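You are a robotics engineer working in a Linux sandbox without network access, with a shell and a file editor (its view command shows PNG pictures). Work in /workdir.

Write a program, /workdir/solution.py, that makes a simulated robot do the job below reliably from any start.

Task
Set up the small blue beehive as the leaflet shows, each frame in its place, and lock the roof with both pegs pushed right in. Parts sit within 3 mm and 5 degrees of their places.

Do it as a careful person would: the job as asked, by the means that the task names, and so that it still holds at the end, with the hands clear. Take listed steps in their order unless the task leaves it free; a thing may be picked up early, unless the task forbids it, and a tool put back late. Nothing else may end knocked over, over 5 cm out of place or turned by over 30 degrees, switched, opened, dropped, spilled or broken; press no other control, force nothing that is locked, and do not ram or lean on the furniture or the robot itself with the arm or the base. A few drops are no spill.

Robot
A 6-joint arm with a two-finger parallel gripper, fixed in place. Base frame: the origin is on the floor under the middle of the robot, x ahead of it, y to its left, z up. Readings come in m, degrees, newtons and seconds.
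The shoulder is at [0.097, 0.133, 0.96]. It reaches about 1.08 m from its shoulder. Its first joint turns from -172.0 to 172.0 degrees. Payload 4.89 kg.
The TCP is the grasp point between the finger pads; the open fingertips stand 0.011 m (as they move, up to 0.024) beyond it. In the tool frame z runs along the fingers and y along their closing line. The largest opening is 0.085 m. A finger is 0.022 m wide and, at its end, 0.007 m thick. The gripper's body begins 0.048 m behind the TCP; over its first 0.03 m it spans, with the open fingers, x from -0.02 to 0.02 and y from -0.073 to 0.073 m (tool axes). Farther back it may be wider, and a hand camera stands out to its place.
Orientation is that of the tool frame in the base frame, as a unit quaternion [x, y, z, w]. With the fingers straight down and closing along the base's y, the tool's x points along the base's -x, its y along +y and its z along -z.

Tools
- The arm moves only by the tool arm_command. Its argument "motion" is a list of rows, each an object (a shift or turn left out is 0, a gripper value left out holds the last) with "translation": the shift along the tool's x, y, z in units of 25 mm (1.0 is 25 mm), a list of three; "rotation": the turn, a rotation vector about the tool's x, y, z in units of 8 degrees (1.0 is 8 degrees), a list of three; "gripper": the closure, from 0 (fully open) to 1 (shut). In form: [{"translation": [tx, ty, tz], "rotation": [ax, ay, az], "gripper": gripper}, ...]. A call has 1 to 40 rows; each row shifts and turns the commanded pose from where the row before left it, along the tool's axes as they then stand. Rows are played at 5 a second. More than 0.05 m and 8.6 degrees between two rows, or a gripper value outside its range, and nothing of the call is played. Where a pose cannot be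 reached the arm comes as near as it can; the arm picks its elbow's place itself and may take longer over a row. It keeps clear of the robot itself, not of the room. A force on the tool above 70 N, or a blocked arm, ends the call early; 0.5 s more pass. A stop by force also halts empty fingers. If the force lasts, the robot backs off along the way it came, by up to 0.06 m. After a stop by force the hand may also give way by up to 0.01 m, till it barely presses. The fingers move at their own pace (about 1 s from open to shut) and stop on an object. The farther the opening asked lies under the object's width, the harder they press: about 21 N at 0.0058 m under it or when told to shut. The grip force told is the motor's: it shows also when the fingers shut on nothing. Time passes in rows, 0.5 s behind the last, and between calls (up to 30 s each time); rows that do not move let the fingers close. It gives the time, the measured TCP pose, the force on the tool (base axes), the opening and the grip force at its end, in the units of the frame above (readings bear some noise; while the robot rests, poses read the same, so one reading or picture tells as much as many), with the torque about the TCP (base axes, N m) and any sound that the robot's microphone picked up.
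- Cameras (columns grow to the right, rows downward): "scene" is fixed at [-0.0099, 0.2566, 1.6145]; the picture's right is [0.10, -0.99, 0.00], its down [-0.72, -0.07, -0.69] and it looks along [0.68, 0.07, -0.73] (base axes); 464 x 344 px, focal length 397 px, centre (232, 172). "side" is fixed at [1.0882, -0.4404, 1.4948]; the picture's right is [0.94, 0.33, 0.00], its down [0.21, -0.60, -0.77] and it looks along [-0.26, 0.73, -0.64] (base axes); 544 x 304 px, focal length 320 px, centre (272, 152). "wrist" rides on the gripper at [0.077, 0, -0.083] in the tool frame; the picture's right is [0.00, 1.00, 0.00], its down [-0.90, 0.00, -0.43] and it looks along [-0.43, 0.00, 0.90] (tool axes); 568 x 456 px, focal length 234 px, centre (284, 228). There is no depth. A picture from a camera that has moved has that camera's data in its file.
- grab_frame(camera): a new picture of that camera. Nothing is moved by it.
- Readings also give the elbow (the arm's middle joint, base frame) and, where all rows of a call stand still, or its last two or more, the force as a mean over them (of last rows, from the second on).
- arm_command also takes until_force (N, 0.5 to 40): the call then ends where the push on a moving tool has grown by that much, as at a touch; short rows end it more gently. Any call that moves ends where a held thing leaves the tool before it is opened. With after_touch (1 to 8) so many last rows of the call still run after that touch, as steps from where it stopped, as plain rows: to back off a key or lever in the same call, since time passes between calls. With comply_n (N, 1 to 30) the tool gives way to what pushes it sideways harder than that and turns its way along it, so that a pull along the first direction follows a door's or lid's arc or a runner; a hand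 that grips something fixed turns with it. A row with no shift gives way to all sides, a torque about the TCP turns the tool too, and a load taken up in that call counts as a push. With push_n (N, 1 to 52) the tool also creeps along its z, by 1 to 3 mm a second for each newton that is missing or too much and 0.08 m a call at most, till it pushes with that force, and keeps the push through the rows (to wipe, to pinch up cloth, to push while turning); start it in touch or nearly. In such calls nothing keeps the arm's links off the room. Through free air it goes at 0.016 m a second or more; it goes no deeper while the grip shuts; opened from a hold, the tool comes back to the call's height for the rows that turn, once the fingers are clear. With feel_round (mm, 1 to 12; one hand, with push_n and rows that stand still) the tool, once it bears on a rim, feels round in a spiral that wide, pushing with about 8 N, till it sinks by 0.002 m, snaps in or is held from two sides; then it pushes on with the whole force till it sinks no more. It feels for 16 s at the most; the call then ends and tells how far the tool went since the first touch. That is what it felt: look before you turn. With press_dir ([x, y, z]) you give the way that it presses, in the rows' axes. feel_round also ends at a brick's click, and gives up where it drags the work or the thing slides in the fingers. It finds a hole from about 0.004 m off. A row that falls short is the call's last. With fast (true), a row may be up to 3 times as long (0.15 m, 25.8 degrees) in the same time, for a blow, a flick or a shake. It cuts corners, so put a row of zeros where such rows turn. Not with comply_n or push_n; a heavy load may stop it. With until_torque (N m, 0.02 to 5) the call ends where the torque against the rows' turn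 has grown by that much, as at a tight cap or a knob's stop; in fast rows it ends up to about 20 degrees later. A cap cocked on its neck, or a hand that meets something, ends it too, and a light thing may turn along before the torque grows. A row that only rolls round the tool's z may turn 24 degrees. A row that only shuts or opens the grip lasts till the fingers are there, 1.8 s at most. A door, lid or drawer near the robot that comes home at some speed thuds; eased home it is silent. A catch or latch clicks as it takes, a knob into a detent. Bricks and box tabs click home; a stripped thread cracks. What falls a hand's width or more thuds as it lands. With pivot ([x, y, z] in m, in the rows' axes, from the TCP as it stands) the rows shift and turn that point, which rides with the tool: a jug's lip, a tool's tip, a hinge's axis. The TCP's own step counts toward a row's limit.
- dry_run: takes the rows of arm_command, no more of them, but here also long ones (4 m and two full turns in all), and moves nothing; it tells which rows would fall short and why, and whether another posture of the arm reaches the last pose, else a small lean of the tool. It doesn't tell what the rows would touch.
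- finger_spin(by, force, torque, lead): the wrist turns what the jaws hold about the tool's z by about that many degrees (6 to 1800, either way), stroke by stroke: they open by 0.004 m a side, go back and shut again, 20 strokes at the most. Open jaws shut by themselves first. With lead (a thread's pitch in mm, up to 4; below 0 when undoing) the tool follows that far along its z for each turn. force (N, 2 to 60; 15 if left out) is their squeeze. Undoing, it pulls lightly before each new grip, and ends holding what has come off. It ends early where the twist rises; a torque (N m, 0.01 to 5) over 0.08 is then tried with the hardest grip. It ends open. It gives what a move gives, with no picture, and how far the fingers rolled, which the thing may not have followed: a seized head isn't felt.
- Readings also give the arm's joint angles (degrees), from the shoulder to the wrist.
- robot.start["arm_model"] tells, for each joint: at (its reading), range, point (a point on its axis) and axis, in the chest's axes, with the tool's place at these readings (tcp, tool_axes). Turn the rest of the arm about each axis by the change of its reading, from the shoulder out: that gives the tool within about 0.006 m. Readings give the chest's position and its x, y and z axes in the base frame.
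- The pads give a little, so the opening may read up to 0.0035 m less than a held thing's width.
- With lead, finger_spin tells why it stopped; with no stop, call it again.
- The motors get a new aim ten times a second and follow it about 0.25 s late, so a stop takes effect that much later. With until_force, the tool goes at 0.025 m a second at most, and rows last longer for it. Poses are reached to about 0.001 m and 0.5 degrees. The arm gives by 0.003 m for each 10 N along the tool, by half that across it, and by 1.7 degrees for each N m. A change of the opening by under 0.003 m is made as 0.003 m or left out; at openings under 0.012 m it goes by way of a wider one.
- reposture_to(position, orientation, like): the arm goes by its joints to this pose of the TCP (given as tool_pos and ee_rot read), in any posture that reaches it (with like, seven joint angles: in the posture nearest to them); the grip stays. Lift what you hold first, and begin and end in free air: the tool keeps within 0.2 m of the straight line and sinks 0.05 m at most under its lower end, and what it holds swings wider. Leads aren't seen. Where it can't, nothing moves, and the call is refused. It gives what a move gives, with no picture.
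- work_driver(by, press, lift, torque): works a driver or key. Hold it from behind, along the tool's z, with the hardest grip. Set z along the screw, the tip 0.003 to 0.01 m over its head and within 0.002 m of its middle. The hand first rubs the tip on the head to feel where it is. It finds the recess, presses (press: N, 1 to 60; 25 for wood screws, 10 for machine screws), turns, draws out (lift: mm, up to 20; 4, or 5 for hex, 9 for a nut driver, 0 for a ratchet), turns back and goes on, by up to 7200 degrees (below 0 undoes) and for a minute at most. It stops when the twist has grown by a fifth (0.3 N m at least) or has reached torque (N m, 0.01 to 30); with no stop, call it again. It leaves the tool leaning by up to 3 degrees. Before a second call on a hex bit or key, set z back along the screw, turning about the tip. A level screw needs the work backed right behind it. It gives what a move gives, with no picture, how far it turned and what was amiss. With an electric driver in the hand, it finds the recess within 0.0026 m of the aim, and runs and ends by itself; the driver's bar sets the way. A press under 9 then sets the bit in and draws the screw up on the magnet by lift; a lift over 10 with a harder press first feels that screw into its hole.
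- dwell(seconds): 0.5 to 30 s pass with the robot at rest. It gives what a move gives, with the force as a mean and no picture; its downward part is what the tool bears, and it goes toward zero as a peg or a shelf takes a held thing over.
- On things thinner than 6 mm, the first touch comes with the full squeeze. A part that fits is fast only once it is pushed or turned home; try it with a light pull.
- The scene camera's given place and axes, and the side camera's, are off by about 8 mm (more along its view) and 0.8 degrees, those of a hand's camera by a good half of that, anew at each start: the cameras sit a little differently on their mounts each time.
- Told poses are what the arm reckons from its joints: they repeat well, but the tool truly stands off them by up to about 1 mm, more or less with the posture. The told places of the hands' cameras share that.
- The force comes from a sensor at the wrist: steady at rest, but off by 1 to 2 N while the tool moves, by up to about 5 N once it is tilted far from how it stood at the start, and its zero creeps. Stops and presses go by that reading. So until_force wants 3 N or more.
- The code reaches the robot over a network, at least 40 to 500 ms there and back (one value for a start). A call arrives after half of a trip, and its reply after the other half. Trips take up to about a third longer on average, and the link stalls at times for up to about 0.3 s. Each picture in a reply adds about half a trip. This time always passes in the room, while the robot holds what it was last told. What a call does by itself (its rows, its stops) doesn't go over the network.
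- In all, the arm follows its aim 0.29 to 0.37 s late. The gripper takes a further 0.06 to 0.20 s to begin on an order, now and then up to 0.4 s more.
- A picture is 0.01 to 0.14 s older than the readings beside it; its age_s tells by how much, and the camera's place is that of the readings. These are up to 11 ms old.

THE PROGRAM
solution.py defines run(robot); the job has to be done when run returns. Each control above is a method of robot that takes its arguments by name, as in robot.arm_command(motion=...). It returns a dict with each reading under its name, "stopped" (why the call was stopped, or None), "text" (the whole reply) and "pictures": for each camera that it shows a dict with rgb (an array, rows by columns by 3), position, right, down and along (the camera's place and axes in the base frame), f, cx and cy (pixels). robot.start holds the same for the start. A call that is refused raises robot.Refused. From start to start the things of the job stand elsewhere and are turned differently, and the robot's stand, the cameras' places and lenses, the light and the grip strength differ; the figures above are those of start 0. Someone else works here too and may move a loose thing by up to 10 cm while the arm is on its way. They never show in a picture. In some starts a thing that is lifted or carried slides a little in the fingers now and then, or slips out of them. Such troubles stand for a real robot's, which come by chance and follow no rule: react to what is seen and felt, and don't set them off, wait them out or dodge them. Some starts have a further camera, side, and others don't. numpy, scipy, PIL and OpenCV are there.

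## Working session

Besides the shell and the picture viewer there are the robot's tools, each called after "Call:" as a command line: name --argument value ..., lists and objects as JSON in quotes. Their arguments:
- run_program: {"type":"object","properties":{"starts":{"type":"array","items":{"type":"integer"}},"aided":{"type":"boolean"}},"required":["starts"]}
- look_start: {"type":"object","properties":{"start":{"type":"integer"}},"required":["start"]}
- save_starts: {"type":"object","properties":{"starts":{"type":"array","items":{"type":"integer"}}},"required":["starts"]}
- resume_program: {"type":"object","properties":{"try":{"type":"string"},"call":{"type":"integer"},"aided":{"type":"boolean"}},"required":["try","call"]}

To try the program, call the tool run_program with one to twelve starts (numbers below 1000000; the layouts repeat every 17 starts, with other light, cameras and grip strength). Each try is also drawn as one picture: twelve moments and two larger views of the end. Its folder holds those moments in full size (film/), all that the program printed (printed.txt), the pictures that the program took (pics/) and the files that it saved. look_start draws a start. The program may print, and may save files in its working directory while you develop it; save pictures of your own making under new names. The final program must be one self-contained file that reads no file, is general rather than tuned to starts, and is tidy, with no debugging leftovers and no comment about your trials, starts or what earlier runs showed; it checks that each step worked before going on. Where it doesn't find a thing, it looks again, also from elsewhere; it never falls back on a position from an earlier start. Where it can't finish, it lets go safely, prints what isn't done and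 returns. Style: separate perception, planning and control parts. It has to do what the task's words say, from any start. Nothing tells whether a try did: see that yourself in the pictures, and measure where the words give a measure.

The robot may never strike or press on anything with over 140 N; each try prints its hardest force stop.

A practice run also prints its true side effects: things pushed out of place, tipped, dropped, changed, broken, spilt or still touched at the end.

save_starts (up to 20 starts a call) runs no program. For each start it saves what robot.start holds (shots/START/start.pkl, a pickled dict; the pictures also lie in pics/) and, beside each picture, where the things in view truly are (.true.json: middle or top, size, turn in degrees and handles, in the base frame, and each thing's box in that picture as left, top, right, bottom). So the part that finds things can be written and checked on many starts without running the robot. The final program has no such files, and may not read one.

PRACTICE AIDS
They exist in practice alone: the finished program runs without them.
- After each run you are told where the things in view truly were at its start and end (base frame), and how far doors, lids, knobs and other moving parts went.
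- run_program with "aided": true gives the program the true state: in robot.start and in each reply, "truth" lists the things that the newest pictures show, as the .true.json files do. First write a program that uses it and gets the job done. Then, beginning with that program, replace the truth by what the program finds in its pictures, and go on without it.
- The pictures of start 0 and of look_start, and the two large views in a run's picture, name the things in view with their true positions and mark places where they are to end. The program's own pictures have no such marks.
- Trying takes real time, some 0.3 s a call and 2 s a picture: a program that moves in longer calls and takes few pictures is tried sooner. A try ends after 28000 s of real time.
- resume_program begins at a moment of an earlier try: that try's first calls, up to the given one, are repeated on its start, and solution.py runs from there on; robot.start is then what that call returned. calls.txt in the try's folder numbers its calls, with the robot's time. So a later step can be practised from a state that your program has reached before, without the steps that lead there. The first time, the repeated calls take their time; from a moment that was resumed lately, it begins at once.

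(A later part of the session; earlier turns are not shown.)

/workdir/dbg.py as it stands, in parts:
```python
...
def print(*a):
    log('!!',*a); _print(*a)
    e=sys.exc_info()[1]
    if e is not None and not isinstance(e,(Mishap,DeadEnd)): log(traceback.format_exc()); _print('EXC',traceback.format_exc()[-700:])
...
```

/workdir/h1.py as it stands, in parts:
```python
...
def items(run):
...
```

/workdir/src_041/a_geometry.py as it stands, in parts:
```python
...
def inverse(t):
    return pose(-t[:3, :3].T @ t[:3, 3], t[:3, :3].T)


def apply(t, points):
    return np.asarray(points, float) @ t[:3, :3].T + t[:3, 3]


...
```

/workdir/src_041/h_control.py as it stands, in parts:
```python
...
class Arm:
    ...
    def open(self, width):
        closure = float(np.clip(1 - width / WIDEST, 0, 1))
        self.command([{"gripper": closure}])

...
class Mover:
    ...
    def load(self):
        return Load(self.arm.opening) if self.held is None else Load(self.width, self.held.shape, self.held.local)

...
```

Call:
run_program --starts '[126,127,128,129,130,131,132,133,134,135,136,137]' --aided false

```text
start 126: the program ran to its end; ended at 728 s after 282 calls; force stops 0; side effects: none; picture: runs/042_start126/film.png
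truly, at the start (base frame, m): red-marked honey frame middle [0.36, 0.694, 0.806], turned -45.0 degrees; pale wax frame middle [0.457, 0.596, 0.806], turned -45.0 degrees; pale wax frame middle [0.327, 0.726, 0.806], turned -45.0 degrees; red-marked honey frame middle [0.425, 0.629, 0.806], turned -45.0 degrees; frame feeder middle [0.392, 0.661, 0.806], turned -45.0 degrees; entrance gate middle [0.677, 0.136, 0.778], turned -45.0 degrees; crown board middle [0.189, 0.609, 0.766], turned -40.0 degrees; queen cage middle [0.655, 0.052, 0.779], turned 104.0 degrees; cork bung middle [0.622, 0.12, 0.763], turned 146.0 degrees; hive roof middle [0.852, 0.302, 0.811], turned 148.0 degrees; roof peg middle [0.547, 0.236, 0.76], turned -45.0 degrees; roof peg middle [0.595, 0.225, 0.76], turned -87.0 degrees
truly, at the end (base frame, m): red-marked honey frame middle [0.592, 0.42, 0.819], turned -45.0 degrees; pale wax frame middle [0.54, 0.471, 0.819], turned -45.0 degrees; pale wax frame middle [0.567, 0.446, 0.819], turned -45.0 degrees; red-marked honey frame middle [0.514, 0.497, 0.819], turned -45.0 degrees; frame feeder middle [0.616, 0.394, 0.819], turned -44.0 degrees; entrance gate middle [0.515, 0.395, 0.79], turned -45.0 degrees; crown board middle [0.566, 0.446, 0.877], turned -45.0 degrees; queen cage middle [0.554, 0.459, 0.861], turned 135.0 degrees; cork bung middle [0.617, 0.395, 0.876], turned -171.0 degrees; hive roof middle [0.566, 0.448, 0.886], turned -45.0 degrees; roof peg middle [0.474, 0.431, 0.837], turned -45.0 degrees; roof peg middle [0.55, 0.355, 0.837], turned -45.0 degrees; hive body middle [0.554, 0.434, 0.81], turned -45.0 degrees; hive board middle [0.527, 0.407, 0.791], turned -45.0 degrees
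the hive is set up and locked

start 127: the program ran to its end; ended at 827 s after 363 calls; force stops 0; side effects: none; picture: runs/042_start127/film.png
truly, at the start (base frame, m): red-marked honey frame middle [0.325, 0.588, 0.806], turned -45.0 degrees; pale wax frame middle [0.422, 0.49, 0.806], turned -45.0 degrees; pale wax frame middle [0.292, 0.62, 0.806], turned -45.0 degrees; red-marked honey frame middle [0.39, 0.523, 0.806], turned -45.0 degrees; frame feeder middle [0.357, 0.555, 0.806], turned -45.0 degrees; entrance gate middle [0.642, 0.03, 0.778], turned -45.0 degrees; crown board middle [0.233, 0.453, 0.766], turned -32.0 degrees; queen cage middle [0.591, 0.143, 0.779], turned 6.0 degrees; cork bung middle [0.58, 0.057, 0.763], turned -45.0 degrees; hive roof middle [0.8, 0.168, 0.811], turned 51.0 degrees; roof peg middle [0.465, 0.139, 0.76], turned -120.0 degrees; roof peg middle [0.532, 0.068, 0.76], turned 148.0 degrees
truly, at the end (base frame, m): red-marked honey frame middle [0.556, 0.315, 0.819], turned -45.0 degrees; pale wax frame middle [0.506, 0.365, 0.819], turned -45.0 degrees; pale wax frame middle [0.531, 0.339, 0.819], turned -45.0 degrees; red-marked honey frame middle [0.479, 0.391, 0.819], turned -45.0 degrees; frame feeder middle [0.581, 0.288, 0.819], turned -45.0 degrees; entrance gate middle [0.481, 0.289, 0.79], turned -45.0 degrees; crown board middle [0.531, 0.34, 0.877], turned -45.0 degrees; queen cage middle [0.518, 0.352, 0.861], turned -45.0 degrees; cork bung middle [0.583, 0.289, 0.876], turned 21.0 degrees; hive roof middle [0.532, 0.34, 0.886], turned -45.0 degrees; roof peg middle [0.44, 0.324, 0.837], turned -45.0 degrees; roof peg middle [0.515, 0.248, 0.837], turned -45.0 degrees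; hive body middle [0.519, 0.328, 0.81], turned -45.0 degrees; hive board middle [0.491, 0.301, 0.791], turned -45.0 degrees
wax frame in slot 2: the wax frame slipped out
the hive is set up and locked

start 128: the program ran to its end; ended at 804 s after 374 calls; force stops 0; side effects: none; picture: runs/042_start128/film.png
truly, at the start (base frame, m): red-marked honey frame middle [0.501, 0.694, 0.806], turned -45.0 degrees; pale wax frame middle [0.599, 0.596, 0.806], turned -45.0 degrees; pale wax frame middle [0.469, 0.726, 0.806], turned -45.0 degrees; red-marked honey frame middle [0.566, 0.629, 0.806], turned -45.0 degrees; frame feeder middle [0.534, 0.661, 0.806], turned -45.0 degrees; entrance gate middle [0.819, 0.136, 0.778], turned -45.0 degrees; crown board middle [0.414, 0.534, 0.766], turned -45.0 degrees; queen cage middle [0.867, 0.025, 0.779], turned -17.0 degrees; cork bung middle [0.748, 0.132, 0.763], turned -1.0 degrees; hive roof middle [0.991, 0.276, 0.811], turned 8.0 degrees; roof peg middle [0.663, 0.256, 0.76], turned 83.0 degrees; roof peg middle [0.757, 0.259, 0.76], turned 138.0 degrees
truly, at the end (base frame, m): red-marked honey frame middle [0.733, 0.42, 0.819], turned -45.0 degrees; pale wax frame middle [0.682, 0.471, 0.819], turned -44.0 degrees; pale wax frame middle [0.707, 0.446, 0.819], turned -45.0 degrees; red-marked honey frame middle [0.657, 0.497, 0.819], turned -45.0 degrees; frame feeder middle [0.758, 0.395, 0.819], turned -45.0 degrees; entrance gate middle [0.656, 0.395, 0.79], turned -45.0 degrees; crown board middle [0.708, 0.446, 0.877], turned -45.0 degrees; queen cage middle [0.695, 0.459, 0.861], turned -45.0 degrees; cork bung middle [0.759, 0.395, 0.876], turned 41.0 degrees; hive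 roof middle [0.709, 0.446, 0.886], turned -45.0 degrees; roof peg middle [0.616, 0.43, 0.837], turned -45.0 degrees; roof peg middle [0.692, 0.354, 0.837], turned -45.0 degrees; hive body middle [0.696, 0.434, 0.81], turned -45.0 degrees; hive board middle [0.668, 0.407, 0.791], turned -45.0 degrees
roof on the hive: the roof slipped out
the hive is set up and locked

start 129: the program ran to its end; ended at 1110 s after 440 calls; force stops 0; side effects: none; picture: runs/042_start129/film.png
truly, at the start (base frame, m): red-marked honey frame middle [0.289, 0.623, 0.806], turned -45.0 degrees; pale wax frame middle [0.387, 0.525, 0.806], turned -45.0 degrees; pale wax frame middle [0.257, 0.656, 0.806], turned -45.0 degrees; red-marked honey frame middle [0.354, 0.558, 0.806], turned -45.0 degrees; frame feeder middle [0.322, 0.59, 0.806], turned -45.0 degrees; entrance gate middle [0.607, 0.065, 0.778], turned -45.0 degrees; crown board middle [0.201, 0.463, 0.766], turned -45.0 degrees; queen cage middle [0.719, 0.015, 0.779], turned -131.0 degrees; cork bung middle [0.617, 0.139, 0.763], turned -95.0 degrees; hive roof middle [0.752, 0.219, 0.811], turned -62.0 degrees; roof peg middle [0.459, 0.2, 0.76], turned -137.0 degrees; roof peg middle [0.552, 0.187, 0.76], turned 144.0 degrees
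truly, at the end (base frame, m): red-marked honey frame middle [0.521, 0.35, 0.819], turned -45.0 degrees; pale wax frame middle [0.471, 0.4, 0.819], turned -45.0 degrees; pale wax frame middle [0.496, 0.375, 0.819], turned -45.0 degrees; red-marked honey frame middle [0.444, 0.426, 0.819], turned -45.0 degrees; frame feeder middle [0.545, 0.324, 0.819], turned -45.0 degrees; entrance gate middle [0.444, 0.324, 0.79], turned -44.0 degrees; crown board middle [0.496, 0.375, 0.877], turned -45.0 degrees; queen cage middle [0.483, 0.387, 0.861], turned 135.0 degrees; cork bung middle [0.547, 0.325, 0.876], turned -47.0 degrees; hive roof middle [0.496, 0.376, 0.886], turned -45.0 degrees; roof peg middle [0.403, 0.36, 0.837], turned -45.0 degrees; roof peg middle [0.479, 0.284, 0.837], turned -45.0 degrees; hive body middle [0.483, 0.363, 0.81], turned -45.0 degrees; hive board middle [0.456, 0.336, 0.791], turned -45.0 degrees
queen cage in the slot: the queen cage does not go in
the hive is set up and locked

start 130: the program ran to its end; ended at 867 s after 361 calls; force stops 0; side effects: none; picture: runs/042_start130/film.png
truly, at the start (base frame, m): red-marked honey frame middle [0.43, 0.764, 0.806], turned -45.0 degrees; pale wax frame middle [0.528, 0.667, 0.806], turned -45.0 degrees; pale wax frame middle [0.398, 0.797, 0.806], turned -45.0 degrees; red-marked honey frame middle [0.496, 0.699, 0.806], turned -45.0 degrees; frame feeder middle [0.463, 0.732, 0.806], turned -45.0 degrees; entrance gate middle [0.748, 0.207, 0.778], turned -45.0 degrees; crown board middle [0.351, 0.634, 0.766], turned 139.0 degrees; queen cage middle [0.843, 0.059, 0.747], turned 129.0 degrees; cork bung middle [0.718, 0.141, 0.763], turned -148.0 degrees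; hive roof middle [0.894, 0.362, 0.811], turned 137.0 degrees; roof peg middle [0.565, 0.332, 0.76], turned 10.0 degrees; roof peg middle [0.722, 0.362, 0.76], turned -14.0 degrees
truly, at the end (base frame, m): red-marked honey frame middle [0.662, 0.491, 0.819], turned -45.0 degrees; pale wax frame middle [0.611, 0.542, 0.819], turned -45.0 degrees; pale wax frame middle [0.637, 0.517, 0.819], turned -45.0 degrees; red-marked honey frame middle [0.586, 0.567, 0.819], turned -45.0 degrees; frame feeder middle [0.687, 0.465, 0.819], turned -45.0 degrees; entrance gate middle [0.586, 0.466, 0.79], turned -45.0 degrees; crown board middle [0.637, 0.517, 0.877], turned -45.0 degrees; queen cage middle [0.624, 0.53, 0.861], turned -45.0 degrees; cork bung middle [0.688, 0.467, 0.876], turned -105.0 degrees; hive roof middle [0.637, 0.519, 0.886], turned -45.0 degrees; roof peg middle [0.62, 0.425, 0.837], turned -45.0 degrees; roof peg middle [0.544, 0.502, 0.837], turned -45.0 degrees; hive body middle [0.625, 0.505, 0.81], turned -45.0 degrees; hive board middle [0.597, 0.477, 0.791], turned -45.0 degrees
crown board on the hive: the crown board is not where it was
the hive is set up and locked

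start 131: the program ran to its end; ended at 844 s after 328 calls; force stops 0; side effects: none; picture: runs/042_start131/film.png
truly, at the start (base frame, m): red-marked honey frame middle [0.289, 0.623, 0.806], turned -45.0 degrees; pale wax frame middle [0.387, 0.525, 0.806], turned -45.0 degrees; pale wax frame middle [0.257, 0.656, 0.806], turned -45.0 degrees; red-marked honey frame middle [0.354, 0.558, 0.806], turned -45.0 degrees; frame feeder middle [0.322, 0.59, 0.806], turned -45.0 degrees; entrance gate middle [0.607, 0.065, 0.778], turned -45.0 degrees; crown board middle [0.221, 0.465, 0.766], turned -35.0 degrees; queen cage middle [0.665, -0.047, 0.779], turned -96.0 degrees; cork bung middle [0.572, 0.026, 0.763], turned 115.0 degrees; hive roof middle [0.67, 0.185, 0.811], turned -55.0 degrees; roof peg middle [0.448, 0.202, 0.76], turned 34.0 degrees; roof peg middle [0.508, 0.133, 0.76], turned -45.0 degrees; hive body middle [0.483, 0.363, 0.81], turned -45.0 degrees; hive board middle [0.456, 0.336, 0.791], turned -45.0 degrees
truly, at the end (base frame, m): red-marked honey frame middle [0.522, 0.35, 0.819], turned -45.0 degrees; pale wax frame middle [0.47, 0.401, 0.819], turned -45.0 degrees; pale wax frame middle [0.496, 0.376, 0.819], turned -45.0 degrees; red-marked honey frame middle [0.445, 0.426, 0.819], turned -45.0 degrees; frame feeder middle [0.548, 0.325, 0.819], turned -45.0 degrees; entrance gate middle [0.445, 0.324, 0.79], turned -44.0 degrees; crown board middle [0.497, 0.375, 0.877], turned -45.0 degrees; queen cage middle [0.485, 0.388, 0.861], turned -45.0 degrees; cork bung middle [0.548, 0.324, 0.876], turned 132.0 degrees; hive roof middle [0.497, 0.377, 0.886], turned -45.0 degrees; roof peg middle [0.404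, 0.36, 0.837], turned -45.0 degrees; roof peg middle [0.48, 0.284, 0.837], turned -45.0 degrees; hive body middle [0.484, 0.364, 0.81], turned -45.0 degrees; hive board middle [0.456, 0.336, 0.791], turned -45.0 degrees
the hive is set up and locked

start 132: the program ran to its end; ended at 854 s after 371 calls; force stops 0; side effects: none; picture: runs/042_start132/film.png
truly, at the start (base frame, m): red-marked honey frame middle [0.395, 0.658, 0.806], turned -45.0 degrees; pale wax frame middle [0.493, 0.561, 0.806], turned -45.0 degrees; pale wax frame middle [0.363, 0.691, 0.806], turned -45.0 degrees; red-marked honey frame middle [0.46, 0.593, 0.806], turned -45.0 degrees; frame feeder middle [0.428, 0.626, 0.806], turned -45.0 degrees; entrance gate middle [0.713, 0.101, 0.778], turned -45.0 degrees; crown board middle [0.247, 0.55, 0.766], turned 109.0 degrees; queen cage middle [0.559, 0.148, 0.779], turned 85.0 degrees; cork bung middle [0.689, 0.068, 0.763], turned -121.0 degrees; hive roof middle [0.85, 0.26, 0.811], turned -93.0 degrees; roof peg middle [0.52, 0.191, 0.76], turned -98.0 degrees; roof peg middle [0.627, 0.175, 0.76], turned -60.0 degrees; hive body middle [0.589, 0.399, 0.81], turned -45.0 degrees; hive board middle [0.562, 0.371, 0.791], turned -45.0 degrees
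truly, at the end (base frame, m): red-marked honey frame middle [0.627, 0.385, 0.819], turned -45.0 degrees; pale wax frame middle [0.575, 0.435, 0.819], turned -44.0 degrees; pale wax frame middle [0.601, 0.411, 0.819], turned -44.0 degrees; red-marked honey frame middle [0.55, 0.462, 0.819], turned -45.0 degrees; frame feeder middle [0.652, 0.359, 0.819], turned -44.0 degrees; entrance gate middle [0.55, 0.359, 0.79], turned -44.0 degrees; crown board middle [0.602, 0.411, 0.877], turned -45.0 degrees; queen cage middle [0.589, 0.424, 0.861], turned 135.0 degrees; cork bung middle [0.653, 0.361, 0.876], turned -37.0 degrees; hive roof middle [0.603, 0.411, 0.886], turned -45.0 degrees; roof peg middle [0.51, 0.395, 0.837], turned -45.0 degrees; roof peg middle [0.586, 0.319, 0.837], turned -45.0 degrees; hive body middle [0.589, 0.399, 0.81], turned -45.0 degrees; hive board middle [0.562, 0.371, 0.791], turned -45.0 degrees
crown board on the hive: the crown board does not sit right
the hive is set up and locked

start 133: the program ran to its end; ended at 856 s after 356 calls; force stops 0; side effects: none; picture: runs/042_start133/film.png
truly, at the start (base frame, m): red-marked honey frame middle [0.466, 0.729, 0.806], turned -45.0 degrees; pale wax frame middle [0.564, 0.631, 0.806], turned -45.0 degrees; pale wax frame middle [0.433, 0.762, 0.806], turned -45.0 degrees; red-marked honey frame middle [0.531, 0.664, 0.806], turned -45.0 degrees; frame feeder middle [0.499, 0.697, 0.806], turned -45.0 degrees; entrance gate middle [0.783, 0.171, 0.778], turned -45.0 degrees; crown board middle [0.323, 0.596, 0.766], turned -50.0 degrees; queen cage middle [0.776, 0.103, 0.779], turned 174.0 degrees; cork bung middle [0.726, 0.145, 0.763], turned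 168.0 degrees; hive roof middle [0.901, 0.32, 0.811], turned -133.0 degrees; roof peg middle [0.594, 0.349, 0.76], turned -7.0 degrees; roof peg middle [0.699, 0.216, 0.76], turned -140.0 degrees
truly, at the end (base frame, m): red-marked honey frame middle [0.698, 0.455, 0.819], turned -45.0 degrees; pale wax frame middle [0.647, 0.506, 0.819], turned -45.0 degrees; pale wax frame middle [0.673, 0.481, 0.819], turned -45.0 degrees; red-marked honey frame middle [0.621, 0.532, 0.819], turned -45.0 degrees; frame feeder middle [0.723, 0.43, 0.819], turned -45.0 degrees; entrance gate middle [0.621, 0.43, 0.79], turned -45.0 degrees; crown board middle [0.672, 0.481, 0.877], turned -45.0 degrees; queen cage middle [0.66, 0.494, 0.861], turned 135.0 degrees; cork bung middle [0.724, 0.43, 0.876], turned -155.0 degrees; hive roof middle [0.674, 0.481, 0.886], turned -45.0 degrees; roof peg middle [0.581, 0.465, 0.837], turned -45.0 degrees; roof peg middle [0.658, 0.389, 0.837], turned -45.0 degrees; hive body middle [0.66, 0.469, 0.81], turned -45.0 degrees; hive board middle [0.633, 0.442, 0.791], turned -45.0 degrees
honey frame in slot 1: the honey frame slipped out
honey frame in slot 1: the hand cannot get at the honey frame
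honey frame in slot 1: the hand cannot get at the honey frame
the hive is set up and locked

start 134: the program ran to its end; ended at 1263 s after 509 calls; force stops 0; side effects: none; picture: runs/042_start134/film.png
truly, at the start (base frame, m): red-marked honey frame middle [0.431, 0.623, 0.806], turned -45.0 degrees; pale wax frame middle [0.528, 0.525, 0.806], turned -45.0 degrees; pale wax frame middle [0.398, 0.655, 0.806], turned -45.0 degrees; red-marked honey frame middle [0.496, 0.558, 0.806], turned -45.0 degrees; frame feeder middle [0.463, 0.59, 0.806], turned -45.0 degrees; entrance gate middle [0.748, 0.065, 0.778], turned -45.0 degrees; crown board middle [0.343, 0.463, 0.766], turned -45.0 degrees; queen cage middle [0.822, 0.071, 0.779], turned 74.0 degrees; cork bung middle [0.645, 0.075, 0.763], turned -30.0 degrees; hive roof middle [0.923, 0.215, 0.811], turned -162.0 degrees; roof peg middle [0.58, 0.191, 0.76], turned 82.0 degrees; roof peg middle [0.693, 0.16, 0.76], turned -15.0 degrees
truly, at the end (base frame, m): red-marked honey frame middle [0.662, 0.349, 0.819], turned -45.0 degrees; pale wax frame middle [0.611, 0.401, 0.819], turned -45.0 degrees; pale wax frame middle [0.637, 0.375, 0.819], turned -45.0 degrees; red-marked honey frame middle [0.585, 0.425, 0.819], turned -45.0 degrees; frame feeder middle [0.687, 0.324, 0.819], turned -45.0 degrees; entrance gate middle [0.586, 0.324, 0.79], turned 135.0 degrees; crown board middle [0.637, 0.376, 0.877], turned -45.0 degrees; queen cage middle [0.625, 0.389, 0.861], turned 135.0 degrees; cork bung middle [0.688, 0.325, 0.876], turned -45.0 degrees; hive roof middle [0.638, 0.376, 0.886], turned -45.0 degrees; roof peg middle [0.546, 0.359, 0.837], turned -45.0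 degrees; roof peg middle [0.622, 0.283, 0.837], turned -45.0 degrees; hive body middle [0.625, 0.363, 0.81], turned -45.0 degrees; hive board middle [0.598, 0.336, 0.791], turned -45.0 degrees
gate in its guides: the gate slipped out
cork in the round hole: the peg is not where it was
cork in the round hole: the cork slipped out
queen cage in the slot: the queen cage slipped out
roof on the hive: the roof slipped out
left peg in: the peg is not where it was
the hive is set up and locked

start 135: the program ran to its end; ended at 804 s after 327 calls; force stops 0; side effects: none; picture: runs/042_start135/film.png
truly, at the start (base frame, m): red-marked honey frame middle [0.537, 0.588, 0.806], turned -45.0 degrees; pale wax frame middle [0.634, 0.49, 0.806], turned -45.0 degrees; pale wax frame middle [0.504, 0.62, 0.806], turned -45.0 degrees; red-marked honey frame middle [0.602, 0.523, 0.806], turned -45.0 degrees; frame feeder middle [0.569, 0.555, 0.806], turned -45.0 degrees; entrance gate middle [0.854, 0.03, 0.778], turned -45.0 degrees; crown board middle [0.449, 0.428, 0.766], turned -45.0 degrees; queen cage middle [0.888, -0.103, 0.779], turned -73.0 degrees; cork bung middle [0.779, 0.027, 0.763], turned -102.0 degrees; hive roof middle [0.989, 0.147, 0.811], turned 86.0 degrees; roof peg middle [0.67, 0.19, 0.76], turned 161.0 degrees; roof peg middle [0.73, 0.064, 0.76], turned -36.0 degrees; hive board middle [0.704, 0.301, 0.791], turned -45.0 degrees; hive body middle [0.731, 0.328, 0.81], turned -45.0 degrees
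truly, at the end (base frame, m): red-marked honey frame middle [0.768, 0.314, 0.819], turned -45.0 degrees; pale wax frame middle [0.717, 0.365, 0.819], turned -45.0 degrees; pale wax frame middle [0.743, 0.34, 0.819], turned -45.0 degrees; red-marked honey frame middle [0.691, 0.39, 0.819], turned -45.0 degrees; frame feeder middle [0.793, 0.289, 0.819], turned -45.0 degrees; entrance gate middle [0.692, 0.289, 0.79], turned -45.0 degrees; crown board middle [0.743, 0.339, 0.877], turned -45.0 degrees; queen cage middle [0.731, 0.352, 0.861], turned -45.0 degrees; cork bung middle [0.795, 0.289, 0.876], turned -54.0 degrees; hive roof middle [0.745, 0.34, 0.886], turned -45.0 degrees; roof peg middle [0.651, 0.324, 0.837], turned -45.0 degrees; roof peg middle [0.728, 0.247, 0.837], turned -45.0 degrees; hive body middle [0.731, 0.328, 0.81], turned -45.0 degrees; hive board middle [0.704, 0.301, 0.791], turned -45.0 degrees
the hive is set up and locked

start 136: the program ran to its end; ended at 756 s after 326 calls; force stops 0; side effects: none; picture: runs/042_start136/film.png
truly, at the start (base frame, m): red-marked honey frame middle [0.501, 0.623, 0.806], turned -45.0 degrees; pale wax frame middle [0.599, 0.525, 0.806], turned -45.0 degrees; pale wax frame middle [0.469, 0.656, 0.806], turned -45.0 degrees; red-marked honey frame middle [0.566, 0.558, 0.806], turned -45.0 degrees; frame feeder middle [0.534, 0.591, 0.806], turned -45.0 degrees; entrance gate middle [0.819, 0.065, 0.778], turned -45.0 degrees; crown board middle [0.414, 0.463, 0.766], turned -45.0 degrees; queen cage middle [1.015, 0.016, 0.747], turned 150.0 degrees; cork bung middle [0.79, 0.028, 0.763], turned 105.0 degrees; hive roof middle [0.914, 0.248, 0.811], turned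 51.0 degrees; roof peg middle [0.62, 0.25, 0.76], turned -121.0 degrees; roof peg middle [0.651, 0.18, 0.76], turned 79.0 degrees; hive body middle [0.695, 0.363, 0.81], turned -45.0 degrees; hive board middle [0.668, 0.336, 0.791], turned -45.0 degrees
truly, at the end (base frame, m): red-marked honey frame middle [0.732, 0.349, 0.819], turned -45.0 degrees; pale wax frame middle [0.682, 0.401, 0.819], turned -45.0 degrees; pale wax frame middle [0.707, 0.376, 0.819], turned -45.0 degrees; red-marked honey frame middle [0.656, 0.426, 0.819], turned -45.0 degrees; frame feeder middle [0.758, 0.324, 0.819], turned -45.0 degrees; entrance gate middle [0.657, 0.325, 0.79], turned -45.0 degrees; crown board middle [0.707, 0.375, 0.877], turned -45.0 degrees; queen cage middle [0.694, 0.388, 0.861], turned 135.0 degrees; cork bung middle [0.758, 0.325, 0.876], turned 117.0 degrees; hive roof middle [0.71, 0.375, 0.886], turned -45.0 degrees; roof peg middle [0.616, 0.359, 0.837], turned -45.0 degrees; roof peg middle [0.692, 0.283, 0.837], turned -45.0 degrees; hive body middle [0.696, 0.363, 0.81], turned -45.0 degrees; hive board middle [0.668, 0.336, 0.791], turned -45.0 degrees
the hive is set up and locked

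start 137: the program ran to its end; ended at 930 s after 386 calls; force stops 0; side effects: none; picture: runs/042_start137/film.png
truly, at the start (base frame, m): red-marked honey frame middle [0.466, 0.729, 0.806], turned -45.0 degrees; pale wax frame middle [0.563, 0.632, 0.806], turned -45.0 degrees; pale wax frame middle [0.433, 0.762, 0.806], turned -45.0 degrees; red-marked honey frame middle [0.531, 0.664, 0.806], turned -45.0 degrees; frame feeder middle [0.498, 0.697, 0.806], turned -45.0 degrees; entrance gate middle [0.783, 0.171, 0.778], turned -45.0 degrees; crown board middle [0.303, 0.634, 0.766], turned -22.0 degrees; queen cage middle [0.899, 0.033, 0.747], turned 137.0 degrees; cork bung middle [0.74, 0.149, 0.763], turned -44.0 degrees; hive roof middle [0.923, 0.272, 0.811], turned 132.0 degrees; roof peg middle [0.628, 0.305, 0.76], turned 86.0 degrees; roof peg middle [0.745, 0.286, 0.76], turned 48.0 degrees
truly, at the end (base frame, m): red-marked honey frame middle [0.698, 0.457, 0.819], turned -45.0 degrees; pale wax frame middle [0.648, 0.508, 0.819], turned -45.0 degrees; pale wax frame middle [0.673, 0.482, 0.819], turned -45.0 degrees; red-marked honey frame middle [0.623, 0.534, 0.819], turned -46.0 degrees; frame feeder middle [0.723, 0.431, 0.819], turned -46.0 degrees; entrance gate middle [0.622, 0.432, 0.79], turned -46.0 degrees; crown board middle [0.673, 0.483, 0.877], turned -46.0 degrees; queen cage middle [0.661, 0.496, 0.861], turned 135.0 degrees; cork bung middle [0.723, 0.431, 0.876], turned -23.0 degrees; hive roof middle [0.673, 0.485, 0.886], turned -46.0 degrees; roof peg middle [0.58, 0.468, 0.837], turned -46.0 degrees; roof peg middle [0.656, 0.391, 0.837], turned -46.0 degrees; hive body middle [0.661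, 0.471, 0.81], turned -46.0 degrees; hive board middle [0.633, 0.442, 0.791], turned -45.0 degrees
the hive is set up and locked
```

```bash
cd /workdir; ls runs/042_start134 runs/042_start134/film; cat > final_check.py <<'E'
import numpy as np
# true end places as printed by run_program: honey4, wax2, wax3, honey1, feeder, gate, crown, cage, cork, roof, peg, peg, hive
D={126:"592 420 819 540 471 819 567 446 819 514 497 819 616 394 819 515 395 790 566 446 877 554 459 861 617 395 876 566 448 886 474 431 837 550 355 837 554 434 810 -45",
127:"556 315 819 506 365 819 531 339 819 479 391 819 581 288 819 481 289 790 531 340 877 518 352 861 583 289 876 532 340 886 440 324 837 515 248 837 519 328 810 -45",
128:"733 420 819 682 471 819 707 446 819 657 497 819 758 395 819 656 395 790 708 446 877 695 459 861 759 395 876 709 446 886 616 430 837 692 354 837 696 434 810 -45",
129:"521 350 819 471 400 819 496 375 819 444 426 819 545 324 819 444 324 790 496 375 877 483 387 861 547 325 876 496 376 886 403 360 837 479 284 837 483 363 810 -45",
130:"662 491 819 611 542 819 637 517 819 586 567 819 687 465 819 586 466 790 637 517 877 624 530 861 688 467 876 637 519 886 544 502 837 620 425 837 625 505 810 -45",
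131:"522 350 819 470 401 819 496 376 819 445 426 819 548 325 819 445 324 790 497 375 877 485 388 861 548 324 876 497 377 886 404 360 837 480 284 837 484 364 810 -45",
132:"627 385 819 575 435 819 601 411 819 550 462 819 652 359 819 550 359 790 602 411 877 589 424 861 653 361 876 603 411 886 510 395 837 586 319 837 589 399 810 -45",
133:"698 455 819 647 506 819 673 481 819 621 532 819 723 430 819 621 430 790 672 481 877 660 494 861 724 430 876 674 481 886 581 465 837 658 389 837 660 469 810 -45",
134:"662 349 819 611 401 819 637 375 819 585 425 819 687 324 819 586 324 790 637 376 877 625 389 861 688 325 876 638 376 886 546 359 837 622 283 837 625 363 810 -45",
135:"768 314 819 717 365 819 743 340 819 691 390 819 793 289 819 692 289 790 743 339 877 731 352 861 795 289 876 745 340 886 651 324 837 728 247 837 731 328 810 -45",
136:"732 349 819 682 401 819 707 376 819 656 426 819 758 324 819 657 325 790 707 375 877 694 388 861 758 325 876 710 375 886 616 359 837 692 283 837 696 363 810 -45",
137:"698 457 819 648 508 819 673 482 819 623 534 819 723 431 819 622 432 790 673 483 877 661 496 861 723 431 876 673 485 886 580 468 837 656 391 837 661 471 810 -45.7"}
names='honey4 wax2 wax3 honey1 feeder gate crown cage cork roof pegL pegR'.split()
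want=np.array([(36,0,819),(-36,0,819),(0,0,819),(-72,0,819),(72,0,819),(0,-72,790),(0,0,877),(-18,0,861),(72,0,876),(0,0,886),(-54,-76,837.5),(54,-76,837.5)],float)
print('    ',' '.join('%7s'%n for n in names))
for k,s in D.items():
    v=np.array(s.split(),float); P=v[:39].reshape(13,3); a=np.radians(v[39]); R=np.array([[np.cos(a),-np.sin(a)],[np.sin(a),np.cos(a)]])
    L=np.c_[(P[:12,:2]-P[12,:2])@R+(0,-16.5),P[:12,2]]
    print(k,' ',' '.join('%7.1f'%e for e in np.linalg.norm(L-want,axis=1)))
E
python final_check.py; grep -n "def leaflet" -A22 src/g_grips.py | cut -c1-150
```

```text
runs/042_start134:
calls.txt
film
film.png
pics
printed.txt
solution.py

runs/042_start134/film:
00_0s.png
01_34s.png
02_100s.png
03_130s.png
04_228s.png
05_292s.png
06_420s.png
07_524s.png
08_725s.png
09_896s.png
10_1178s.png
11_1263s.png
      honey4    wax2    wax3  honey1  feeder    gate   crown    cage    cork    roof    pegL    pegR
126       0.9     0.2     1.4     0.9     1.0     0.3     0.5     1.2     0.5     2.4     1.1     1.4
127       0.8     0.8     0.7     0.9     1.0     1.3     0.5     0.4     1.4     1.4     1.4     0.6
128       0.2     0.2     0.7     0.5     0.6     0.8     0.5     0.6     0.5     1.4     0.6     0.6
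129       1.2     1.8     1.4     0.5     0.6     0.3     1.4     1.1     1.9     1.9     1.1     1.4
130       0.2     0.2     0.5     0.6     1.0     0.3     0.5     0.6     1.3     2.4     1.3     1.2
131       0.9     0.2     0.5     0.6     1.4     0.8     1.5     2.1     1.6     1.9     0.6     0.6
132       0.9     1.1     0.5     0.5     0.9     0.8     1.4     1.2     1.9     2.4     1.4     1.1
133       0.9     0.8     1.4     0.5     0.5     0.3     0.5     1.2     1.4     2.4     1.4     2.0
134       0.2     0.9     0.5     1.0     0.6     0.3     1.4     1.9     1.3     1.9     1.4     1.1
135       0.2     0.2     0.5     1.0     0.6     0.3     0.7     1.1     1.4     2.4     0.6     1.3
136       1.1     0.9     1.5     0.9     0.6     1.3     0.7     1.1     1.4     2.4     0.6     0.6
137       0.2     0.4     0.6     0.5     0.1     0.8     0.5     1.0     0.1     2.5     0.9     0.6
36:def leaflet():
37-    def place(*millimetres):
38-        return pose(MM * np.array(millimetres))
39-
40-    frames = [("honey frame", 1), ("honey frame", 4), ("wax frame", 2), ("wax frame", 3), ("feeder", 5)]
41-    return [Step("gate in its guides", "gate", "hive", place(0, -72, 12), (0, -20, 40), (0, 0, 36)),
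42-            *(Step(f"{kind} in slot {slot}", kind, "hive", place(36 * (slot - 3), 0, 110), (0, 0, 105), (0, 0, 26))
43-              for kind, slot in frames),
44-            Step("crown board on the hive", "crown board", "hive", place(0, 0, 111), (0, 0, 70), (0, 0, 14)),
45-            Step("cork in the round hole", "cork", "crown board", place(72, 0, 2), (0, 0, 45), (0, 0, 17)),
46-            Step("queen cage in the slot", "queen cage", "crown board", place(-18, 0, -29), (0, 0, 75), (0, 0, 47)),
47-            Step("roof on the hive", "roof", "hive", ROOF_PLACE, (0, 0, 85)),
48-            Step("left peg in", "peg", "roof", place(-54, -75, 11), (0, -60, 0), (0, -27, 0)),
49-            Step("right peg in", "peg", "roof", place(54, -75, 11), (0, -60, 0), (0, -27, 0))]
50-
51-
52-def symmetries(kind):
53-    """The turns after which a part looks and fits the same."""
54-    if kind == "cork":
55-        return [turn(Z, angle) for angle in range(0, 360, 15)]
56-    if kind == "peg":
57-        return [turn(Y, angle) for angle in range(0, 360, 90)]
58-    return [turn(Z, angle) for angle in ((0,) if kind in ("roof", "crown board") else (0, 180))]
```

View /workdir/runs/042_start134/film.png

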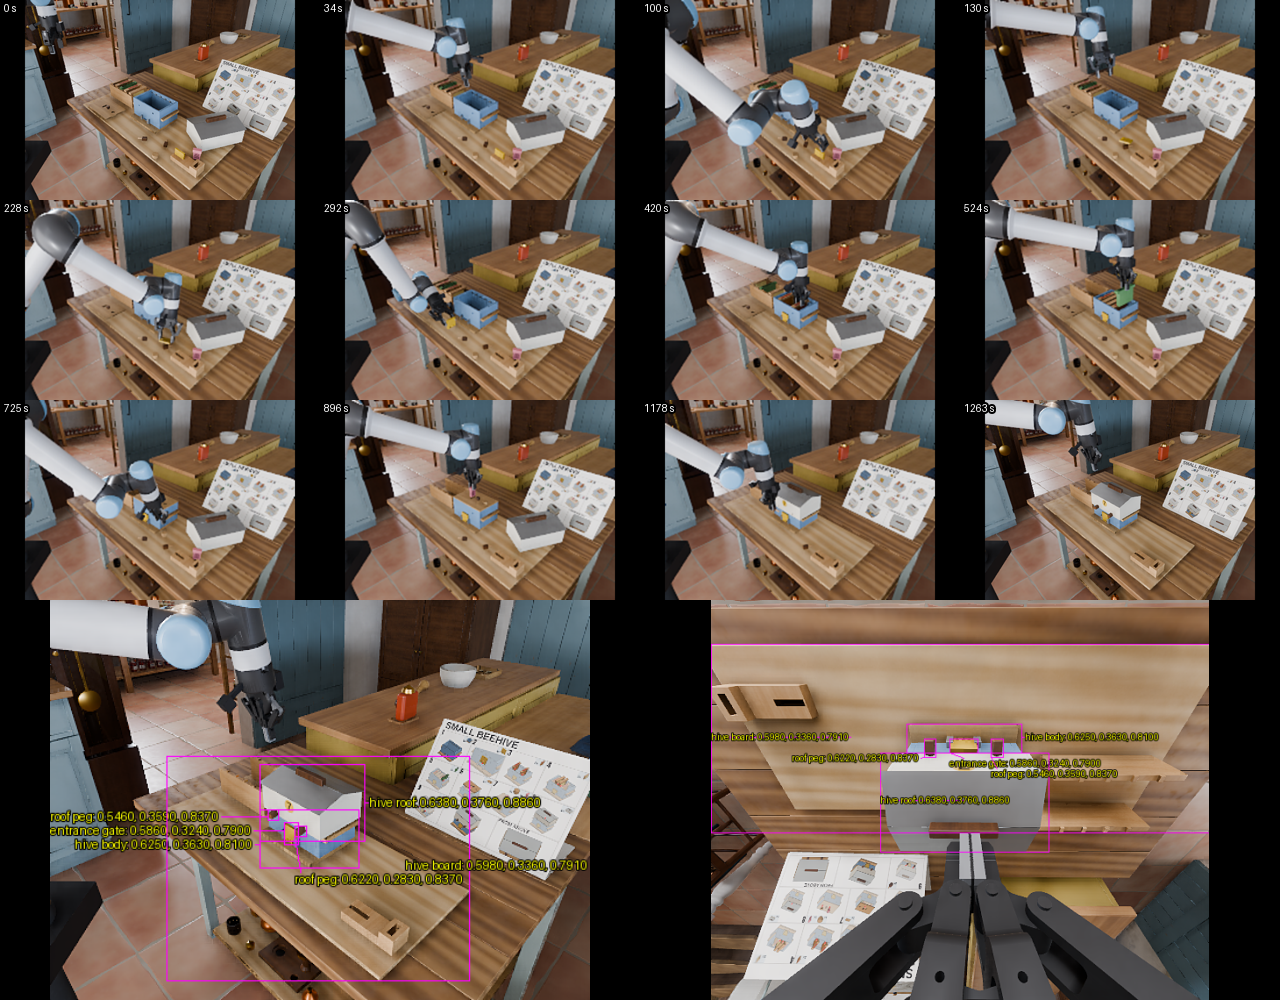

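```bash
cd /workdir && cat > u22.py <<'E'
from c2 import *
import collections
T=collections.defaultdict(list)
for f in sorted(glob.glob('runs/02[0-4]_*/views.pkl')+glob.glob('runs/039_*/views.pkl')):
    run=f.split('/')[1]
    if 'set up and locked' not in open(f'runs/{run}/log.txt').read(): continue
    d=pickle.load(open(f,'rb')); H=d['hive']; tr=d['views'][-1]['truth']
    if not tr: continue
    for o in tr:
        if o['name'] in KIND: T[o['name']].append(o.get('tilt'))
    seq=[[ (o.get('tilt'),round(1000*apply(inverse(H),o['centre'])[1],1)) for o in sorted(v['truth'],key=lambda o:o['centre'][0]) if o['name']=='roof peg'] for v in d['views'][-5:]]
    if run[:3] in('024','039'): print(run,seq[-4:])
for k,v in T.items(): print(k,sorted(collections.Counter(v).items()))
print([o for o in tr if o['name']=='roof peg'][0])
E
python u22.py | cut -c1-220; grep -n "PEG_PUSH" -B2 -A3 src/g_grips.py | head -20
```

```text
024_start101 [[(7, np.float64(-75.9)), (7, np.float64(-76.0))], [(7, np.float64(-75.9)), (7, np.float64(-76.0))], [(7, np.float64(-75.9)), (7, np.float64(-76.0))], [(7, np.float64(-75.9)), (7, np.float64(-76.0))]]
024_start77 [[(8, np.float64(-76.1)), (7, np.float64(-75.7))], [(7, np.float64(-75.4)), (7, np.float64(-75.7))], [(7, np.float64(-75.4)), (7, np.float64(-75.7))], [(7, np.float64(-75.4)), (7, np.float64(-75.7))]]
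024_start78 [[(7, np.float64(-76.1)), (9, np.float64(-77.8))], [(7, np.float64(-75.3)), (9, np.float64(-77.8))], [(7, np.float64(-75.3)), (8, np.float64(-75.7))], [(7, np.float64(-75.3)), (8, np.float64(-75.7))]]
024_start80 [[(7, np.float64(-76.1)), (7, np.float64(-75.4))], [(7, np.float64(-75.4)), (7, np.float64(-75.4))], [(7, np.float64(-75.4)), (7, np.float64(-75.4))], [(7, np.float64(-75.4)), (7, np.float64(-75.4))]]
024_start81 [[(7, np.float64(-76.1)), (7, np.float64(-76.1))], [(7, np.float64(-75.4)), (7, np.float64(-76.1))], [(7, np.float64(-75.4)), (7, np.float64(-75.4))], [(7, np.float64(-75.4)), (7, np.float64(-75.4))]]
024_start82 [[(7, np.float64(-75.5)), (7, np.float64(-75.0))], [(7, np.float64(-75.5)), (7, np.float64(-75.0))], [(7, np.float64(-75.5)), (7, np.float64(-75.0))], [(7, np.float64(-75.5)), (7, np.float64(-75.0))]]
024_start83 [[(9, np.float64(-77.3)), (7, np.float64(-75.8))], [(10, np.float64(-75.9)), (7, np.float64(-75.8))], [(11, np.float64(-75.9)), (7, np.float64(-75.8))], [(11, np.float64(-75.9)), (7, np.float64(-75.8))]]
024_start84 [[(8, np.float64(-76.0)), (7, np.float64(-75.1))], [(9, np.float64(-76.0)), (7, np.float64(-75.1))], [(9, np.float64(-76.0)), (8, np.float64(-75.8))], [(9, np.float64(-76.0)), (8, np.float64(-75.8))]]
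024_start85 [[(7, np.float64(-75.5)), (8, np.float64(-76.2))], [(7, np.float64(-75.5)), (8, np.float64(-76.2))], [(7, np.float64(-75.5)), (8, np.float64(-75.4))], [(7, np.float64(-75.5)), (8, np.float64(-75.4))]]
024_start86 [[(7, np.float64(-76.9)), (7, np.float64(-75.4))], [(7, np.float64(-75.5)), (7, np.float64(-75.4))], [(7, np.float64(-75.5)), (7, np.float64(-75.4))], [(7, np.float64(-75.5)), (7, np.float64(-75.4))]]
024_start90 [[(7, np.float64(-75.3)), (7, np.float64(-75.9))], [(7, np.float64(-75.3)), (7, np.float64(-75.9))], [(7, np.float64(-75.3)), (7, np.float64(-75.2))], [(7, np.float64(-75.3)), (7, np.float64(-75.2))]]
024_start94 [[(8, np.float64(-76.6)), (7, np.float64(-74.8))], [(9, np.float64(-75.2)), (7, np.float64(-74.8))], [(9, np.float64(-75.2)), (7, np.float64(-74.8))], [(9, np.float64(-75.2)), (7, np.float64(-74.8))]]
039_start14 [[(11, np.float64(-78.0)), (7, np.float64(-75.5))], [(17, np.float64(-75.2)), (7, np.float64(-75.5))], [(17, np.float64(-75.2)), (7, np.float64(-74.7))], [(17, np.float64(-75.2)), (7, np.float64(-74.7))]]
039_start15 [[(7, np.float64(-76.3)), (7, np.float64(-76.1))], [(7, np.float64(-75.5)), (7, np.float64(-76.1))], [(8, np.float64(-75.5)), (7, np.float64(-75.4))], [(8, np.float64(-75.5)), (7, np.float64(-75.4))]]
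039_start16 [[(7, np.float64(-76.0)), (7, np.float64(-76.3))], [(8, np.float64(-75.3)), (7, np.float64(-76.3))], [(8, np.float64(-75.3)), (8, np.float64(-75.6))], [(8, np.float64(-75.3)), (8, np.float64(-75.6))]]
039_start18 [[(7, np.float64(-75.7)), (7, np.float64(-75.8))], [(7, np.float64(-75.7)), (7, np.float64(-75.8))], [(7, np.float64(-75.7)), (7, np.float64(-75.8))], [(7, np.float64(-75.7)), (7, np.float64(-75.8))]]
039_start19 [[(8, np.float64(-75.5)), (7, np.float64(-75.6))], [(8, np.float64(-75.5)), (7, np.float64(-75.6))], [(8, np.float64(-75.5)), (7, np.float64(-74.9))], [(8, np.float64(-75.5)), (7, np.float64(-74.9))]]
039_start20 [[(7, np.float64(-75.4)), (7, np.float64(-75.5))], [(7, np.float64(-74.7)), (7, np.float64(-75.5))], [(7, np.float64(-74.7)), (7, np.float64(-75.5))], [(7, np.float64(-74.7)), (7, np.float64(-75.5))]]
039_start21 [[(7, np.float64(-76.6)), (7, np.float64(-76.0))], [(7, np.float64(-75.9)), (7, np.float64(-76.0))], [(7, np.float64(-75.9)), (7, np.float64(-75.3))], [(7, np.float64(-75.9)), (7, np.float64(-75.3))]]
039_start22 [[(7, np.float64(-75.5)), (8, np.float64(-74.7))], [(7, np.float64(-75.5)), (8, np.float64(-74.7))], [(7, np.float64(-75.5)), (7, np.float64(-74.0))], [(7, np.float64(-75.5)), (7, np.float64(-74.0))]]
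039_start23 [[(7, np.float64(-75.0)), (7, np.float64(-75.3))], [(7, np.float64(-75.0)), (7, np.float64(-75.3))], [(7, np.float64(-75.0)), (7, np.float64(-75.3))], [(7, np.float64(-75.0)), (7, np.float64(-75.3))]]
red-marked honey frame [(0, 80)]
pale wax frame [(0, 80)]
frame feeder [(0, 40)]
entrance gate [(0, 40)]
crown board [(0, 40)]
queen cage [(0, 40)]
cork bung [(0, 40)]
hive roof [(0, 40)]
roof peg [(7, 53), (8, 19), (9, 4), (11, 2), (17, 2)]
hive body [(0, 40)]
{'name': 'roof peg', 'centre': [0.545, 0.289, 0.837], 'size': [0.016, 0.045, 0.016], 'yaw': -45.0, 'tilt': 7, 'foot_top_z': [0.826, 0.847]}
120-SWAYS = [(0,), (6, -6, 12, -12)]
121-LONGEST_DRAG, LONGEST_SHOVE, RUN_UP = 70 * MM, 35 * MM, 6 * MM
122:PEG_PUSH = grip_before(0, -24, -9.3, 25, 0)
123-PAD = MM * np.array([(x, 0, -z) for x in range(-10, 11, 2) for z in range(1, 30, 2)])
124-
125-
```

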